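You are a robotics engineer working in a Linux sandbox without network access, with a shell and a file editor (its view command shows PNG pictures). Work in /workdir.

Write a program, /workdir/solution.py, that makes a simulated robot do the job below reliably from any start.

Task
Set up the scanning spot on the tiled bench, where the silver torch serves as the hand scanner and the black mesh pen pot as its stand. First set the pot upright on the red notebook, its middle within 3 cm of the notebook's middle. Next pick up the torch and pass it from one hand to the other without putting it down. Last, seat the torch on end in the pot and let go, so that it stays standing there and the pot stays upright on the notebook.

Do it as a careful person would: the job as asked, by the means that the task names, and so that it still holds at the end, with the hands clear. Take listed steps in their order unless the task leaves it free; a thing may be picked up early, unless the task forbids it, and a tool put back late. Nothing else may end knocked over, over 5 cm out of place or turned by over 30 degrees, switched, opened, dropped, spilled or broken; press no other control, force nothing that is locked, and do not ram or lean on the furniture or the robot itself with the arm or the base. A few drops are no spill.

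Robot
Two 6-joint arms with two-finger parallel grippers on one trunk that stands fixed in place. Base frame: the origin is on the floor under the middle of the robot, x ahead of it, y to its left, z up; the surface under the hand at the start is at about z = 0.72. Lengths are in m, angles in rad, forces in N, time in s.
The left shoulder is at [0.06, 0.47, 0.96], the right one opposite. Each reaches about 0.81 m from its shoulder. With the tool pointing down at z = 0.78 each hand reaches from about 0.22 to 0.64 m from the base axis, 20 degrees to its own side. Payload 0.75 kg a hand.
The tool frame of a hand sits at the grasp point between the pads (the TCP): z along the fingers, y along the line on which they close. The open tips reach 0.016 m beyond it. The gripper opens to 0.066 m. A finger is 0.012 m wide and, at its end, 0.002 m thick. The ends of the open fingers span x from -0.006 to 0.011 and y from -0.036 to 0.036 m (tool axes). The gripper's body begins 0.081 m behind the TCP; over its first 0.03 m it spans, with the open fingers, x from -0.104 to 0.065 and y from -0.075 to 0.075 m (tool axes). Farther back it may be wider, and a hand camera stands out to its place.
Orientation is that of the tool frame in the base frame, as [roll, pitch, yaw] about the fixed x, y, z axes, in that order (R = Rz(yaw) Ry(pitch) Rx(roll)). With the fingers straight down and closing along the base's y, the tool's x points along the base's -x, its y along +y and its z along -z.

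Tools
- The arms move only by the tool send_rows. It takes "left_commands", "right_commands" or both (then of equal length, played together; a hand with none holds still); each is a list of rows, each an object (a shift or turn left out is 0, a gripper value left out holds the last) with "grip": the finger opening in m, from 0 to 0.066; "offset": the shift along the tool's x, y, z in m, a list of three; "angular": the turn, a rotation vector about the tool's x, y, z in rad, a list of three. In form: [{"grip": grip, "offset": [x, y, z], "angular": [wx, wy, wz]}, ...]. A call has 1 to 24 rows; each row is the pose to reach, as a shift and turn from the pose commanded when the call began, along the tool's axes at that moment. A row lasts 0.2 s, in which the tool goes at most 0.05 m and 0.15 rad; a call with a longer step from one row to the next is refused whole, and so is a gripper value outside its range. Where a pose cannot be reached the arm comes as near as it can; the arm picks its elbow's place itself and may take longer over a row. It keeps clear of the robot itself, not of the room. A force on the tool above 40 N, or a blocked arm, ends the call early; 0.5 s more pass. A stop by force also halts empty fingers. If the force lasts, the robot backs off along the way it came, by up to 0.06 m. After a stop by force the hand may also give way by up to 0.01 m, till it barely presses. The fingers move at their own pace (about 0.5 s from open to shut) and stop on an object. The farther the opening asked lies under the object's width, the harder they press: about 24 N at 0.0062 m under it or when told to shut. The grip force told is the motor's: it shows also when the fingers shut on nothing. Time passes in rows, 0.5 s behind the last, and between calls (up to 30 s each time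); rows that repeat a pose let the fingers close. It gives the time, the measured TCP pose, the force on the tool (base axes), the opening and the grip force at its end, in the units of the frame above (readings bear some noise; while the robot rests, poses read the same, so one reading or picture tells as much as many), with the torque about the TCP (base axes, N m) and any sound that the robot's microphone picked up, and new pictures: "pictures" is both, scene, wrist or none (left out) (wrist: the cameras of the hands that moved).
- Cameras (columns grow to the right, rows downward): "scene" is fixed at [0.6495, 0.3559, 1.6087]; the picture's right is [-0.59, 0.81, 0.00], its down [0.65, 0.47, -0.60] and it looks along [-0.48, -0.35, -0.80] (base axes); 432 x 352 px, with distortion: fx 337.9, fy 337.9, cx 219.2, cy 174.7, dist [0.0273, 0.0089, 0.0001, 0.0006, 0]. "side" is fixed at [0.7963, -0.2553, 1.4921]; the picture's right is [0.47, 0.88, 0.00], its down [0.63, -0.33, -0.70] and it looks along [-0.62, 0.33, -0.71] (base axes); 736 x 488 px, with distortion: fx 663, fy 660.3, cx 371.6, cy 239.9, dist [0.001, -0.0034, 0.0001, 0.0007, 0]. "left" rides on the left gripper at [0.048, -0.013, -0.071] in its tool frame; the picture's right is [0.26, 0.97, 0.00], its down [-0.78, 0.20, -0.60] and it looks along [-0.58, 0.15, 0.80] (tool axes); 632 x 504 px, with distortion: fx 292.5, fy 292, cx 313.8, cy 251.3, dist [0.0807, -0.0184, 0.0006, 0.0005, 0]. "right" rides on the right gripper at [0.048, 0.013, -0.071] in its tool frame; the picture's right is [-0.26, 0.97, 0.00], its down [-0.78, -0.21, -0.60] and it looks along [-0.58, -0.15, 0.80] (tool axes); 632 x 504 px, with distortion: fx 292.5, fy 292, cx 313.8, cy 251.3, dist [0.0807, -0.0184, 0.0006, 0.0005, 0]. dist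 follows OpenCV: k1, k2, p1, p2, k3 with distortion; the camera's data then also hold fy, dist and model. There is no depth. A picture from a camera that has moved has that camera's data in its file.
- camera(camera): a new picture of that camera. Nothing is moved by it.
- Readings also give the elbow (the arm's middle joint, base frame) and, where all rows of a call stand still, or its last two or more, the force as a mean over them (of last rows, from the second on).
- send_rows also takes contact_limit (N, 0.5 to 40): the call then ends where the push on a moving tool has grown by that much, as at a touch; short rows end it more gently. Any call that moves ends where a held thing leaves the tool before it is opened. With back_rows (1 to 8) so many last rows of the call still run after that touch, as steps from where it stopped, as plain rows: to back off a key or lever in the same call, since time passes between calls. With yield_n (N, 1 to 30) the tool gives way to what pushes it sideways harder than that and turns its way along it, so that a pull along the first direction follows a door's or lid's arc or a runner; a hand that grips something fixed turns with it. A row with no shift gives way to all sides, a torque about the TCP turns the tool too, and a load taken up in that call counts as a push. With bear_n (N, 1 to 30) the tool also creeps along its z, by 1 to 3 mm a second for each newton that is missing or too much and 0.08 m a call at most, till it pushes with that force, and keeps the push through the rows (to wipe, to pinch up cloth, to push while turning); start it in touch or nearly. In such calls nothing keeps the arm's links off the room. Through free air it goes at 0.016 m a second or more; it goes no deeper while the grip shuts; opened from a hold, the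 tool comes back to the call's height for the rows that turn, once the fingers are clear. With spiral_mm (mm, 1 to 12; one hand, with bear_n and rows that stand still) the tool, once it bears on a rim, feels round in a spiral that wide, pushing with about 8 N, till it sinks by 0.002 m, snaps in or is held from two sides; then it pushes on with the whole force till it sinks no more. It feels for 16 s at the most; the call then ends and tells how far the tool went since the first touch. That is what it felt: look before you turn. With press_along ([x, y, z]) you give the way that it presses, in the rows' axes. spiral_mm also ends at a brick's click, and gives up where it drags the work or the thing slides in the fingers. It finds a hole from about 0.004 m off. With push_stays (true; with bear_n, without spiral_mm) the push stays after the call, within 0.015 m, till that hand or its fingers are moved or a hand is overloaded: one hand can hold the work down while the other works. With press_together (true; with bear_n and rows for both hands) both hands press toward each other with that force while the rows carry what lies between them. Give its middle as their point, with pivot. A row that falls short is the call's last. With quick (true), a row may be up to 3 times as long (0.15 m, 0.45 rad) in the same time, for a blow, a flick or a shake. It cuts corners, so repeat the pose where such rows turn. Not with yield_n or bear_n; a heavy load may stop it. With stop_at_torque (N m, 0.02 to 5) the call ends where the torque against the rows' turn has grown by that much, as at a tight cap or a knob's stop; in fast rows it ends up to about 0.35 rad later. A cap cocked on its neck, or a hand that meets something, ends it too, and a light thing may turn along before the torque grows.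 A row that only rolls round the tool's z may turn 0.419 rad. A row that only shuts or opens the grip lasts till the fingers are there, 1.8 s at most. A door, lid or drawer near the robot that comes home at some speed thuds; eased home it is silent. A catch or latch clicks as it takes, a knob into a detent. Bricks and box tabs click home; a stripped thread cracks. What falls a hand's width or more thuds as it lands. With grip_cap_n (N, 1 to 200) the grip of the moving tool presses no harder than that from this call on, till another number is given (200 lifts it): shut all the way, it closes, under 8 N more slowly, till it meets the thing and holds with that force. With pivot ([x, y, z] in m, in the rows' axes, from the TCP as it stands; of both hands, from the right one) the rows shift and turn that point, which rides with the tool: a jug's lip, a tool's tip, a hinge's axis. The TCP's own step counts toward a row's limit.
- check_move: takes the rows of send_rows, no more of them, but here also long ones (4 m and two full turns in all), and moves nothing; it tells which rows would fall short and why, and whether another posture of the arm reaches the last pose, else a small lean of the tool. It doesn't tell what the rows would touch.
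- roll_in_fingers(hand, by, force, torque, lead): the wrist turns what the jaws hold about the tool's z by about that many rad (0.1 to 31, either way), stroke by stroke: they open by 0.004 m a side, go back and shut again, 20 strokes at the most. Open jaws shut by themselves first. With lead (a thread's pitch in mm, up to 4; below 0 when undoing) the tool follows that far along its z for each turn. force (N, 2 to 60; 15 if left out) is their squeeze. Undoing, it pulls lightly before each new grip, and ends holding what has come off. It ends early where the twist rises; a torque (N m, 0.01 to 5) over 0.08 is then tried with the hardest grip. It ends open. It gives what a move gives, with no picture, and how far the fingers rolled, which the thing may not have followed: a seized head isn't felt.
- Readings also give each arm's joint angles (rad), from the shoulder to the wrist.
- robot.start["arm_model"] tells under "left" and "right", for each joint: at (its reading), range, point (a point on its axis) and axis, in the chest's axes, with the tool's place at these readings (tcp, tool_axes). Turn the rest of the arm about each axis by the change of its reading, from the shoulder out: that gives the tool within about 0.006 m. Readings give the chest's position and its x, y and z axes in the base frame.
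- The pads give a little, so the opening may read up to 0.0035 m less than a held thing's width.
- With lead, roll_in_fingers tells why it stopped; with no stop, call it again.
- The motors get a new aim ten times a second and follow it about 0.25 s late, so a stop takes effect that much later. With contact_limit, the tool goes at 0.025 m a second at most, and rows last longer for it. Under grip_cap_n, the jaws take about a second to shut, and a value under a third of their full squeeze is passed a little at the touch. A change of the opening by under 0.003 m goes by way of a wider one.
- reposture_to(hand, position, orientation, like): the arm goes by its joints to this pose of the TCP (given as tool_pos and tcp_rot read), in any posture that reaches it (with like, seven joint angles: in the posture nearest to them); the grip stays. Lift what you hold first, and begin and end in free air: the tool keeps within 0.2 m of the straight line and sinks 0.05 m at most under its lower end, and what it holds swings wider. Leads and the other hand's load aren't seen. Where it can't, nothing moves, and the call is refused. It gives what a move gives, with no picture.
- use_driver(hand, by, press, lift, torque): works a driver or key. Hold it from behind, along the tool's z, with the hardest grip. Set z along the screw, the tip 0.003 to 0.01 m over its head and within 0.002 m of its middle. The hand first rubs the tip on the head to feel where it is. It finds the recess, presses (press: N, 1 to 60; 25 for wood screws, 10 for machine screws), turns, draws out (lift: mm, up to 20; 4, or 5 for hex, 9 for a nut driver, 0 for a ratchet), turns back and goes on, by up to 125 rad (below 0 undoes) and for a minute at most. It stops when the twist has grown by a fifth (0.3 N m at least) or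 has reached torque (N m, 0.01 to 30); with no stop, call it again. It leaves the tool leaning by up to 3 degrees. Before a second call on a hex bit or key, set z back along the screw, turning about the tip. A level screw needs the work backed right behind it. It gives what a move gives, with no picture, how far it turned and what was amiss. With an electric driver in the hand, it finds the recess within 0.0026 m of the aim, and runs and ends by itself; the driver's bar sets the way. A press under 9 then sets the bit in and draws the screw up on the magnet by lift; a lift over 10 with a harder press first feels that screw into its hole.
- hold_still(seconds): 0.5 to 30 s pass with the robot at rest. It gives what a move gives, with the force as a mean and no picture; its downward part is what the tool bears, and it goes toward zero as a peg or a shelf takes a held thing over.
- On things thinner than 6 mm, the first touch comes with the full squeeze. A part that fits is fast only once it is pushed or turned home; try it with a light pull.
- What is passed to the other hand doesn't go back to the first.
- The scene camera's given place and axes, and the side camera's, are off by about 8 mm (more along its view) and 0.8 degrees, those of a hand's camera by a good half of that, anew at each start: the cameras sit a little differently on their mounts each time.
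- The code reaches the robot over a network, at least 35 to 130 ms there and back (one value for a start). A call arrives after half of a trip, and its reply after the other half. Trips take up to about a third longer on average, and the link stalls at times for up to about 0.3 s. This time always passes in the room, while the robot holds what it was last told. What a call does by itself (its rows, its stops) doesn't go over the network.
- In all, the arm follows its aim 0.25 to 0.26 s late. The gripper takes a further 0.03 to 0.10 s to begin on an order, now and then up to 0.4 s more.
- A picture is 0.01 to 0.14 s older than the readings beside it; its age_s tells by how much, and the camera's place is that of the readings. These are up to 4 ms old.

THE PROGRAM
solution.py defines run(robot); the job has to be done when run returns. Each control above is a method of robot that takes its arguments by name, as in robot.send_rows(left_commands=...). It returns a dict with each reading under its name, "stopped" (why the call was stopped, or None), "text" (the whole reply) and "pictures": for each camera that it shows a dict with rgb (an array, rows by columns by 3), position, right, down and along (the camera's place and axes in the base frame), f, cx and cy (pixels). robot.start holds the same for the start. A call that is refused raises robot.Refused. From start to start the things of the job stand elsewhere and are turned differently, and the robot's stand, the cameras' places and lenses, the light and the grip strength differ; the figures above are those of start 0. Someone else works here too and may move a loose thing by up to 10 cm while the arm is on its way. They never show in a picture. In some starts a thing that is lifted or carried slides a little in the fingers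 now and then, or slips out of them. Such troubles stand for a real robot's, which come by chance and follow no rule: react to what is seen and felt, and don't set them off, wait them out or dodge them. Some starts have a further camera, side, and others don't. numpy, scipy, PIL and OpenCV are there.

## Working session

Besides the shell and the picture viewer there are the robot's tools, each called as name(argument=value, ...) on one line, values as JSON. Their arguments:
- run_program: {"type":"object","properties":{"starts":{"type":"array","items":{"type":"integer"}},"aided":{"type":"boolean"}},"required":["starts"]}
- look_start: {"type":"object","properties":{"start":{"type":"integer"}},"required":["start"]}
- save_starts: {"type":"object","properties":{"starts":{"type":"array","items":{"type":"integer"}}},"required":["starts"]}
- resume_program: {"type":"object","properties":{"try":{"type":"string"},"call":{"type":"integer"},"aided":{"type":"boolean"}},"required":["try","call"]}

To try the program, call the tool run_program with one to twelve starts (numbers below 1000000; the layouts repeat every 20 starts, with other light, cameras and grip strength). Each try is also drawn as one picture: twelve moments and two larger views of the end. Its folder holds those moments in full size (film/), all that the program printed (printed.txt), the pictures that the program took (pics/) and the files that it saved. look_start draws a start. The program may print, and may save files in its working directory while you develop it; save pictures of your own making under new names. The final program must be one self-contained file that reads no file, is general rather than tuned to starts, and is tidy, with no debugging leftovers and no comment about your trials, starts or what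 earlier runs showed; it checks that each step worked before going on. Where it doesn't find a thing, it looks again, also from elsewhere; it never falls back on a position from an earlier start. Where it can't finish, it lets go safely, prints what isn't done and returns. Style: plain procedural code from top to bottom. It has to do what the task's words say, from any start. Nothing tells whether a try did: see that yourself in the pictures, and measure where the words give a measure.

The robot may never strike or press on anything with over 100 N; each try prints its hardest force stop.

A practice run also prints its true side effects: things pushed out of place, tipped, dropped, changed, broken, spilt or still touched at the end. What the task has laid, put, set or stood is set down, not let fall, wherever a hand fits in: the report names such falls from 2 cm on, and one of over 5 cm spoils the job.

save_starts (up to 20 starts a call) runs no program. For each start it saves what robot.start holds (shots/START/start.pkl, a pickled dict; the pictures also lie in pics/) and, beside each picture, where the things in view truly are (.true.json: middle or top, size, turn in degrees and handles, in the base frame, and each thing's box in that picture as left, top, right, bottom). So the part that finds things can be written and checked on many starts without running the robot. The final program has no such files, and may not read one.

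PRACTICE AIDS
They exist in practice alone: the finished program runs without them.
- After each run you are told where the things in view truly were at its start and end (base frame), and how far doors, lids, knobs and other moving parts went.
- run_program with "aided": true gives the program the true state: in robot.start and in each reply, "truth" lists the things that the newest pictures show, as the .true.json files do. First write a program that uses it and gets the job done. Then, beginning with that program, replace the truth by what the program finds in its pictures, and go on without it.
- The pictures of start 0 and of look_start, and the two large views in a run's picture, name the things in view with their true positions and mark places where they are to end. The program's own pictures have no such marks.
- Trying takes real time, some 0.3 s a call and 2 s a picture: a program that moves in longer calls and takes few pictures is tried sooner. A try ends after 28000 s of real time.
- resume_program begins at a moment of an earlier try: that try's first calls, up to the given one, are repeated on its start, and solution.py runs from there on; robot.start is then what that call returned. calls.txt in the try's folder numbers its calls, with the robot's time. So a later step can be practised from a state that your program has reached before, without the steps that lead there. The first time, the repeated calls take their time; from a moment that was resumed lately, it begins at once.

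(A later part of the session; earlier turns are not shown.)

run_program(starts=[188,190,191,192,193,194,195,196,197,198,199])

```text
start 188: the program ran to its end; ended at 175 s after 106 calls; force stops 0; side effects: none; picture: runs/059_start188/film.png
truly, at the start (base frame, m): pen pot middle [0.494, -0.249, 0.769], turned 143.0 degrees; notebook middle [0.41, 0.075, 0.726], turned 30.0 degrees; torch middle [0.493, 0.291, 0.742], turned -150.0 degrees; low wooden cupboard middle [1.147, -0.962, 0.95], turned -90.0 degrees; marker pen middle [0.43, 0.379, 0.729], turned 0.0 degrees
truly, at the end (base frame, m): pen pot middle [0.412, 0.081, 0.782], turned -176.0 degrees; notebook middle [0.41, 0.075, 0.726], turned 30.0 degrees; torch middle [0.409, 0.084, 0.819], turned -62.0 degrees; low wooden cupboard middle [1.147, -0.962, 0.95], turned -90.0 degrees; first lid wing of the open box middle [0.473, 0.544, 0.819], turned to 6.0 degrees (shut 90.0, open 0.0); tuck flap of the open box middle [0.483, 0.63, 0.884], turned to 4.0 degrees (shut 90.0, open 0.0); marker pen middle [0.43, 0.379, 0.729], turned 0.0 degrees; lid of the open box middle [0.475, 0.63, 0.823], turned to -8.0 degrees (shut 90.0, open -10.0); first side wall of the open box middle [0.415, 0.558, 0.748], turned to 90.0 degrees (shut 90.0, open 0.0); rim fold of the open box middle [0.364, 0.63, 0.775], turned to 90.0 degrees (shut 90.0, open 0.0)
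truly, parts that move: first lid wing of the open box turns from 90 (shut) to 0 (open) degrees: 6 at the start, 6 to 6 on the way, 6 at the end; tuck flap of the open box turns from 90 (shut) to 0 (open) degrees: 4 at the start, 4 to 4 on the way, 4 at the end; lid of the open box turns from 90 (shut) to -10 (open) degrees: -8 at the start, -8 to -8 on the way, -8 at the end; first side wall of the open box turns from 90 (shut) to 0 (open) degrees: 90 at the start, 90 to 90 on the way, 90 at the end; rim fold of the open box turns from 90 (shut) to 0 (open) degrees: 90 at the start, 90 to 90 on the way, 90 at the end; locking flap of the open box turns from 90 (shut) to 0 (open) degrees: 90 at the start, 90 to 90 on the way, 90 at the end; back wall of the open box turns from 90 (shut) to 0 (open) degrees: 90 at the start, 90 to 90 on the way, 90 at the end; second lid wing of the open box turns from 90 (shut) to 0 (open) degrees: 3 at the start, 3 to 3 on the way, 3 at the end
Done.

start 190: the program ran to its end; ended at 200 s after 119 calls; force stops 0; side effects: none; picture: runs/059_start190/film.png
truly, at the start (base frame, m): pen pot middle [0.327, -0.155, 0.769], turned -128.0 degrees; notebook middle [0.338, 0.033, 0.726], turned 107.0 degrees; torch middle [0.342, 0.35, 0.742], turned -100.0 degrees; low wooden cupboard middle [1.047, -0.862, 0.95], turned -90.0 degrees
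truly, at the end (base frame, m): pen pot middle [0.337, 0.04, 0.782], turned -111.0 degrees; notebook middle [0.338, 0.033, 0.726], turned 107.0 degrees; torch middle [0.333, 0.046, 0.819], turned -85.0 degrees; low wooden cupboard middle [1.047, -0.862, 0.95], turned -90.0 degrees; marker pen middle [0.33, 0.461, 0.729], turned 0.0 degrees; first lid wing of the open box middle [0.373, 0.644, 0.819], turned to 6.0 degrees (shut 90.0, open 0.0)
truly, parts that move: first lid wing of the open box turns from 90 (shut) to 0 (open) degrees: 6 at the start, 6 to 6 on the way, 6 at the end; tuck flap of the open box turns from 90 (shut) to 0 (open) degrees: 4 at the start, 4 to 4 on the way, 4 at the end; first side wall of the open box turns from 90 (shut) to 0 (open) degrees: 90 at the start, 90 to 90 on the way, 90 at the end; first back ear of the open box turns from 90 (shut) to 0 (open) degrees: 90 at the start, 90 to 90 on the way, 90 at the end; lid of the open box turns from 90 (shut) to -10 (open) degrees: -8 at the start, -8 to -8 on the way, -8 at the end; rim fold of the open box turns from 90 (shut) to 0 (open) degrees: 90 at the start, 90 to 90 on the way, 90 at the end; front wall of the open box turns from 90 (shut) to 0 (open) degrees: 90 at the start, 90 to 90 on the way, 90 at the end; back wall of the open box turns from 90 (shut) to 0 (open) degrees: 90 at the start, 90 to 90 on the way, 90 at the end
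Trying again: the pot is not where it was.
Done.

start 191: the program ran to its end; ended at 177 s after 106 calls; force stops 0; side effects: none; picture: runs/059_start191/film.png
truly, at the start (base frame, m): pen pot middle [0.308, -0.214, 0.769], turned 74.0 degrees; notebook middle [0.386, 0.016, 0.726], turned -127.0 degrees; torch middle [0.528, 0.151, 0.742], turned -154.0 degrees; low wooden cupboard middle [0.202, -1.208, 0.95], turned -135.0 degrees; striped cushion middle [0.547, -0.344, 0.75]
truly, at the end (base frame, m): pen pot middle [0.391, 0.024, 0.782], turned 91.0 degrees; notebook middle [0.386, 0.016, 0.726], turned -127.0 degrees; torch middle [0.389, 0.027, 0.819], turned -79.0 degrees; low wooden cupboard middle [0.202, -1.208, 0.95], turned -135.0 degrees; striped cushion middle [0.547, -0.344, 0.75]; marker pen middle [0.624, 0.228, 0.729], turned -45.0 degrees
truly, parts that move: first lid wing of the open box turns from 90 (shut) to 0 (open) degrees: 6 at the start, 6 to 6 on the way, 6 at the end; first side wall of the open box turns from 90 (shut) to 0 (open) degrees: 90 at the start, 90 to 90 on the way, 90 at the end; first front ear of the open box turns from 90 (shut) to 0 (open) degrees: 90 at the start, 90 to 90 on the way, 90 at the end; tuck flap of the open box turns from 90 (shut) to 0 (open) degrees: 4 at the start, 4 to 4 on the way, 4 at the end; rim fold of the open box turns from 90 (shut) to 0 (open) degrees: 90 at the start, 90 to 90 on the way, 90 at the end; lid of the open box turns from 90 (shut) to -10 (open) degrees: -8 at the start, -8 to -8 on the way, -8 at the end; front wall of the open box turns from 90 (shut) to 0 (open) degrees: 90 at the start, 90 to 90 on the way, 90 at the end; first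 back ear of the open box turns from 90 (shut) to 0 (open) degrees: 90 at the start, 90 to 90 on the way, 90 at the end
Done.

start 192: the program ran to its end; ended at 190 s after 119 calls; force stops 0; side effects: none; picture: runs/059_start192/film.png
truly, at the start (base frame, m): pen pot middle [0.316, -0.152, 0.769], turned 89.0 degrees; notebook middle [0.415, 0.11, 0.726], turned 83.0 degrees; torch middle [0.434, 0.291, 0.742], turned 17.0 degrees; low wooden cupboard middle [1.097, -0.912, 0.95], turned -90.0 degrees; marker pen middle [0.38, 0.379, 0.729], turned 0.0 degrees
truly, at the end (base frame, m): pen pot middle [0.406, 0.121, 0.782], turned 155.0 degrees; notebook middle [0.415, 0.11, 0.726], turned 83.0 degrees; torch middle [0.405, 0.121, 0.819], turned -60.0 degrees; low wooden cupboard middle [1.097, -0.912, 0.95], turned -90.0 degrees; marker pen middle [0.38, 0.379, 0.729], turned 0.0 degrees; first lid wing of the open box middle [0.423, 0.594, 0.819], turned to 6.0 degrees (shut 90.0, open 0.0); first side wall of the open box middle [0.365, 0.608, 0.748], turned to 90.0 degrees (shut 90.0, open 0.0)
truly, parts that move: first lid wing of the open box turns from 90 (shut) to 0 (open) degrees: 6 at the start, 6 to 6 on the way, 6 at the end; first side wall of the open box turns from 90 (shut) to 0 (open) degrees: 90 at the start, 90 to 90 on the way, 90 at the end; lid of the open box turns from 90 (shut) to -10 (open) degrees: -8 at the start, -8 to -8 on the way, -8 at the end; tuck flap of the open box turns from 90 (shut) to 0 (open) degrees: 4 at the start, 4 to 4 on the way, 4 at the end; rim fold of the open box turns from 90 (shut) to 0 (open) degrees: 90 at the start, 90 to 90 on the way, 90 at the end; locking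 flap of the open box turns from 90 (shut) to 0 (open) degrees: 90 at the start, 90 to 90 on the way, 90 at the end; back wall of the open box turns from 90 (shut) to 0 (open) degrees: 90 at the start, 90 to 90 on the way, 90 at the end
Done.

start 193: the program ran to its end; ended at 179 s after 109 calls; force stops 0; side effects: none; picture: runs/059_start193/film.png
truly, at the start (base frame, m): pen pot middle [0.351, -0.161, 0.769], turned -127.0 degrees; notebook middle [0.467, -0.035, 0.726], turned 42.0 degrees; torch middle [0.583, 0.065, 0.742], turned 147.0 degrees; low wooden cupboard middle [0.237, -1.244, 0.95], turned -135.0 degrees; striped cushion middle [0.582, -0.38, 0.75]
truly, at the end (base frame, m): pen pot middle [0.471, -0.018, 0.782], turned -116.0 degrees; notebook middle [0.467, -0.035, 0.726], turned 42.0 degrees; torch middle [0.469, -0.015, 0.819], turned -83.0 degrees; low wooden cupboard middle [0.237, -1.244, 0.95], turned -135.0 degrees; striped cushion middle [0.582, -0.38, 0.75]
truly, parts that move: first lid wing of the open box turns from 90 (shut) to 0 (open) degrees: 6 at the start, 6 to 6 on the way, 6 at the end; first side wall of the open box turns from 90 (shut) to 0 (open) degrees: 90 at the start, 90 to 90 on the way, 90 at the end; first back ear of the open box turns from 90 (shut) to 0 (open) degrees: 90 at the start, 90 to 90 on the way, 90 at the end; lid of the open box turns from 90 (shut) to -10 (open) degrees: -8 at the start, -8 to -8 on the way, -8 at the end; tuck flap of the open box turns from 90 (shut) to 0 (open) degrees: 4 at the start, 4 to 4 on the way, 4 at the end; rim fold of the open box turns from 90 (shut) to 0 (open) degrees: 90 at the start, 90 to 90 on the way, 90 at the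 end; locking flap of the open box turns from 90 (shut) to 0 (open) degrees: 90 at the start, 90 to 90 on the way, 90 at the end; front wall of the open box turns from 90 (shut) to 0 (open) degrees: 90 at the start, 90 to 90 on the way, 90 at the end
Done.

start 194: the program ran to its end; ended at 187 s after 114 calls; force stops 0; side effects: none; picture: runs/059_start194/film.png
truly, at the start (base frame, m): pen pot middle [0.327, -0.144, 0.769], turned -146.0 degrees; notebook middle [0.483, 0.097, 0.726], turned 116.0 degrees; torch middle [0.631, 0.243, 0.742], turned 101.0 degrees; low wooden cupboard middle [0.237, -1.173, 0.95], turned -135.0 degrees; striped cushion middle [0.582, -0.309, 0.75]
truly, at the end (base frame, m): pen pot middle [0.479, 0.102, 0.782], turned -127.0 degrees; notebook middle [0.483, 0.097, 0.726], turned 116.0 degrees; torch middle [0.476, 0.101, 0.819], turned -74.0 degrees; low wooden cupboard middle [0.237, -1.173, 0.95], turned -135.0 degrees; striped cushion middle [0.582, -0.309, 0.75]; marker pen middle [0.677, 0.356, 0.729], turned -45.0 degrees
truly, parts that move: first lid wing of the open box turns from 90 (shut) to 0 (open) degrees: 6 at the start, 6 to 6 on the way, 6 at the end; first side wall of the open box turns from 90 (shut) to 0 (open) degrees: 90 at the start, 90 to 90 on the way, 90 at the end; first front ear of the open box turns from 90 (shut) to 0 (open) degrees: 90 at the start, 90 to 90 on the way, 90 at the end; first back ear of the open box turns from 90 (shut) to 0 (open) degrees: 90 at the start, 90 to 90 on the way, 90 at the end; rim fold of the open box turns from 90 (shut) to 0 (open) degrees: 90 at the start, 90 to 90 on the way, 90 at the end; lid of the open box turns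 from 90 (shut) to -10 (open) degrees: -8 at the start, -8 to -8 on the way, -8 at the end; front wall of the open box turns from 90 (shut) to 0 (open) degrees: 90 at the start, 90 to 90 on the way, 90 at the end; locking flap of the open box turns from 90 (shut) to 0 (open) degrees: 90 at the start, 90 to 90 on the way, 90 at the end
Done.

start 195: the program ran to its end; ended at 263 s after 144 calls; force stops 0; side effects: none; picture: runs/059_start195/film.png
truly, at the start (base frame, m): pen pot middle [0.317, -0.293, 0.769], turned 21.0 degrees; notebook middle [0.489, -0.003, 0.726], turned 165.0 degrees; torch middle [0.708, 0.161, 0.742], turned 139.0 degrees; low wooden cupboard middle [0.272, -1.208, 0.95], turned -135.0 degrees; striped cushion middle [0.618, -0.344, 0.75]
truly, at the end (base frame, m): pen pot middle [0.491, 0.003, 0.782], turned 16.0 degrees; notebook middle [0.489, -0.003, 0.726], turned 165.0 degrees; torch middle [0.494, 0.008, 0.819], turned -118.0 degrees; low wooden cupboard middle [0.272, -1.208, 0.95], turned -135.0 degrees; striped cushion middle [0.618, -0.344, 0.75]
truly, parts that move: first front ear of the second blank turns from 90 (shut) to 0 (open) degrees: 0 at the start, 0 to 0 on the way, 0 at the end; first lid wing of the open box turns from 90 (shut) to 0 (open) degrees: 6 at the start, 6 to 6 on the way, 6 at the end; first side wall of the open box turns from 90 (shut) to 0 (open) degrees: 90 at the start, 90 to 90 on the way, 90 at the end; tuck flap of the open box turns from 90 (shut) to 0 (open) degrees: 4 at the start, 4 to 4 on the way, 4 at the end; lid of the open box turns from 90 (shut) to -10 (open) degrees: -8 at the start, -8 to -8 on the way, -8 at the end; rim fold of the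 open box turns from 90 (shut) to 0 (open) degrees: 90 at the start, 90 to 90 on the way, 90 at the end; locking flap of the open box turns from 90 (shut) to 0 (open) degrees: 90 at the start, 90 to 90 on the way, 90 at the end; front wall of the open box turns from 90 (shut) to 0 (open) degrees: 90 at the start, 90 to 90 on the way, 90 at the end
Trying again: the torch has slipped from the fingers.
Done.

start 196: the program ran to its end; ended at 174 s after 105 calls; force stops 0; side effects: none; picture: runs/059_start196/film.png
truly, at the start (base frame, m): pen pot middle [0.351, -0.195, 0.769], turned 52.0 degrees; notebook middle [0.375, 0.107, 0.726], turned 87.0 degrees; torch middle [0.488, 0.318, 0.742], turned -90.0 degrees; low wooden cupboard middle [1.097, -0.912, 0.95], turned -90.0 degrees; marker pen middle [0.38, 0.419, 0.729], turned 0.0 degrees
truly, at the end (base frame, m): pen pot middle [0.364, 0.114, 0.782], turned 86.0 degrees; notebook middle [0.375, 0.107, 0.726], turned 86.0 degrees; torch middle [0.362, 0.118, 0.819], turned -68.0 degrees; low wooden cupboard middle [1.097, -0.912, 0.95], turned -90.0 degrees; first lid wing of the open box middle [0.423, 0.594, 0.819], turned to 6.0 degrees (shut 90.0, open 0.0); marker pen middle [0.38, 0.419, 0.729], turned 0.0 degrees; tuck flap of the open box middle [0.433, 0.68, 0.884], turned to 4.0 degrees (shut 90.0, open 0.0); lid of the open box middle [0.425, 0.68, 0.823], turned to -8.0 degrees (shut 90.0, open -10.0); first side wall of the open box middle [0.365, 0.608, 0.748], turned to 90.0 degrees (shut 90.0, open 0.0)
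truly, parts that move: first lid wing of the open box turns from 90 (shut) to 0 (open) degrees: 6 at the start, 6 to 6 on the way, 6 at the end; tuck flap of the open box turns from 90 (shut) to 0 (open) degrees: 4 at the start, 4 to 4 on the way, 4 at the end; lid of the open box turns from 90 (shut) to -10 (open) degrees: -8 at the start, -8 to -8 on the way, -8 at the end; first side wall of the open box turns from 90 (shut) to 0 (open) degrees: 90 at the start, 90 to 90 on the way, 90 at the end; rim fold of the open box turns from 90 (shut) to 0 (open) degrees: 90 at the start, 90 to 90 on the way, 90 at the end; back wall of the open box turns from 90 (shut) to 0 (open) degrees: 90 at the start, 90 to 90 on the way, 90 at the end; locking flap of the open box turns from 90 (shut) to 0 (open) degrees: 90 at the start, 90 to 90 on the way, 90 at the end; front wall of the open box turns from 90 (shut) to 0 (open) degrees: 90 at the start, 90 to 90 on the way, 90 at the end
Done.

start 197: the program ran to its end; ended at 194 s after 112 calls; force stops 0; side effects: none; picture: runs/059_start197/film.png
truly, at the start (base frame, m): pen pot middle [0.326, -0.168, 0.769], turned -113.0 degrees; notebook middle [0.349, 0.132, 0.726], turned -82.0 degrees; torch middle [0.299, 0.383, 0.742], turned -110.0 degrees; low wooden cupboard middle [1.047, -0.712, 0.95], turned -90.0 degrees
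truly, at the end (base frame, m): pen pot middle [0.34, 0.132, 0.782], turned -60.0 degrees; notebook middle [0.349, 0.132, 0.726], turned -81.0 degrees; torch middle [0.336, 0.139, 0.819], turned -81.0 degrees; low wooden cupboard middle [1.047, -0.712, 0.95], turned -90.0 degrees; marker pen middle [0.33, 0.493, 0.729], turned 0.0 degrees
truly, parts that move: first side wall of the open box turns from 90 (shut) to 0 (open) degrees: 90 at the start, 90 to 90 on the way, 90 at the end
Done.

start 198: the program ran to its end; ended at 158 s after 98 calls; force stops 0; side effects: none; picture: runs/059_start198/film.png
truly, at the start (base frame, m): pen pot middle [0.234, -0.31, 0.769], turned 126.0 degrees; notebook middle [0.417, -0.016, 0.726], turned -126.0 degrees; torch middle [0.545, 0.074, 0.742], turned 139.0 degrees; marker pen middle [0.633, 0.166, 0.729], turned -45.0 degrees
truly, at the end (base frame, m): pen pot middle [0.403, -0.009, 0.782], turned 149.0 degrees; notebook middle [0.417, -0.015, 0.726], turned -126.0 degrees; torch middle [0.392, 0.0, 0.819], turned -68.0 degrees; low wooden cupboard middle [0.272, -1.208, 0.95], turned -135.0 degrees; striped cushion middle [0.618, -0.344, 0.75]
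truly, parts that move: first lid wing of the open box turns from 90 (shut) to 0 (open) degrees: 6 at the start, 6 to 6 on the way, 6 at the end; first side wall of the open box turns from 90 (shut) to 0 (open) degrees: 90 at the start, 90 to 90 on the way, 90 at the end; tuck flap of the open box turns from 90 (shut) to 0 (open) degrees: 4 at the start, 4 to 4 on the way, 4 at the end
Done.

start 199: the program ran to its end; ended at 159 s after 102 calls; force stops 0; side effects: none; picture: runs/059_start199/film.png
truly, at the start (base frame, m): pen pot middle [0.322, -0.168, 0.769], turned 48.0 degrees; notebook middle [0.4, -0.031, 0.726], turned 56.0 degrees; torch middle [0.523, 0.137, 0.742], turned -44.0 degrees; striped cushion middle [0.547, -0.344, 0.75]
truly, at the end (base frame, m): pen pot middle [0.397, -0.019, 0.782], turned 53.0 degrees; notebook middle [0.4, -0.031, 0.726], turned 56.0 degrees; torch middle [0.398, -0.015, 0.819], turned -141.0 degrees; low wooden cupboard middle [0.202, -1.208, 0.95], turned -135.0 degrees; striped cushion middle [0.547, -0.344, 0.75]; marker pen middle [0.598, 0.202, 0.729], turned -45.0 degrees
truly, parts that move: first lid wing of the open box turns from 90 (shut) to 0 (open) degrees: 6 at the start, 6 to 6 on the way, 6 at the end; first side wall of the open box turns from 90 (shut) to 0 (open) degrees: 90 at the start, 90 to 90 on the way, 90 at the end; first front ear of the open box turns from 90 (shut) to 0 (open) degrees: 90 at the start, 90 to 90 on the way, 90 at the end; first back ear of the open box turns from 90 (shut) to 0 (open) degrees: 90 at the start, 90 to 90 on the way, 90 at the end; lid of the open box turns from 90 (shut) to -10 (open) degrees: -8 at the start, -8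 to -8 on the way, -8 at the end; tuck flap of the open box turns from 90 (shut) to 0 (open) degrees: 4 at the start, 4 to 4 on the way, 4 at the end; rim fold of the open box turns from 90 (shut) to 0 (open) degrees: 90 at the start, 90 to 90 on the way, 90 at the end; front wall of the open box turns from 90 (shut) to 0 (open) degrees: 90 at the start, 90 to 90 on the way, 90 at the end
Done.
```

View /workdir/runs/059_start195/film.png

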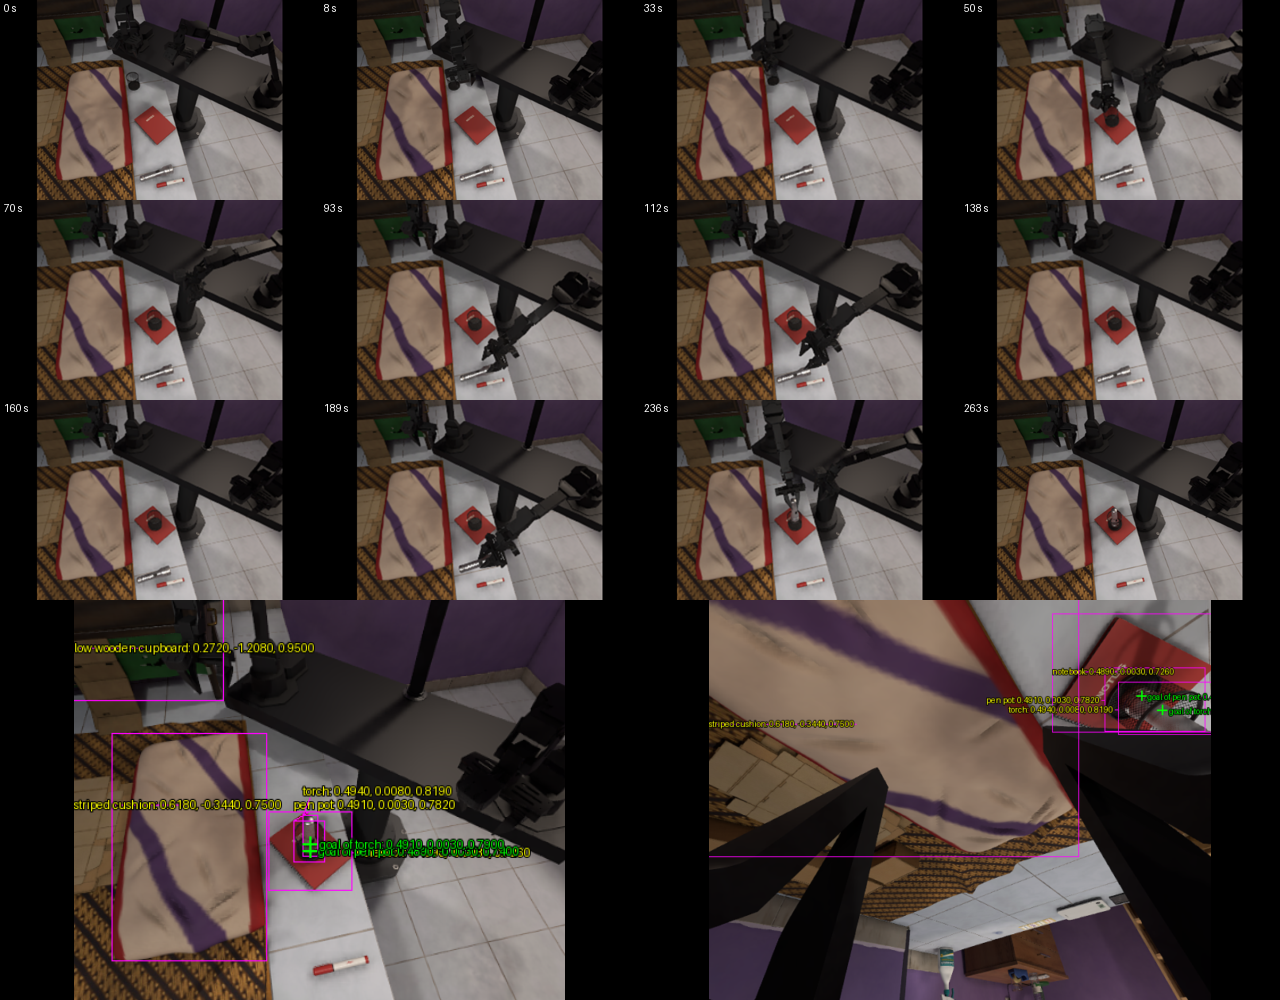

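```bash
cd /workdir; cmp solution.py solution_v6.py && echo same; ls runs/059_start195/pics | grep png | sed 's/.png//' | tr '\n' ' '; grep -n "^import\|^from" solution.py
```

```text
same
000_left 000_right 000_scene 000_side 001_scene 002_side 006_right 007_scene 008_side 011_right 014_right 017_right 035_left 046_left 054_left 055_scene 056_side 059_left 064_left 068_left 082_scene 083_side 087_right 088_scene 089_side 093_left 097_right 098_scene 099_side 103_left 108_left 111_left 134_right 136_right 138_right 150_left 153_left 156_left 168_left 170_left 172_left 2:import cv2
3:import numpy as np
4:from scipy.spatial.transform import Rotation
```

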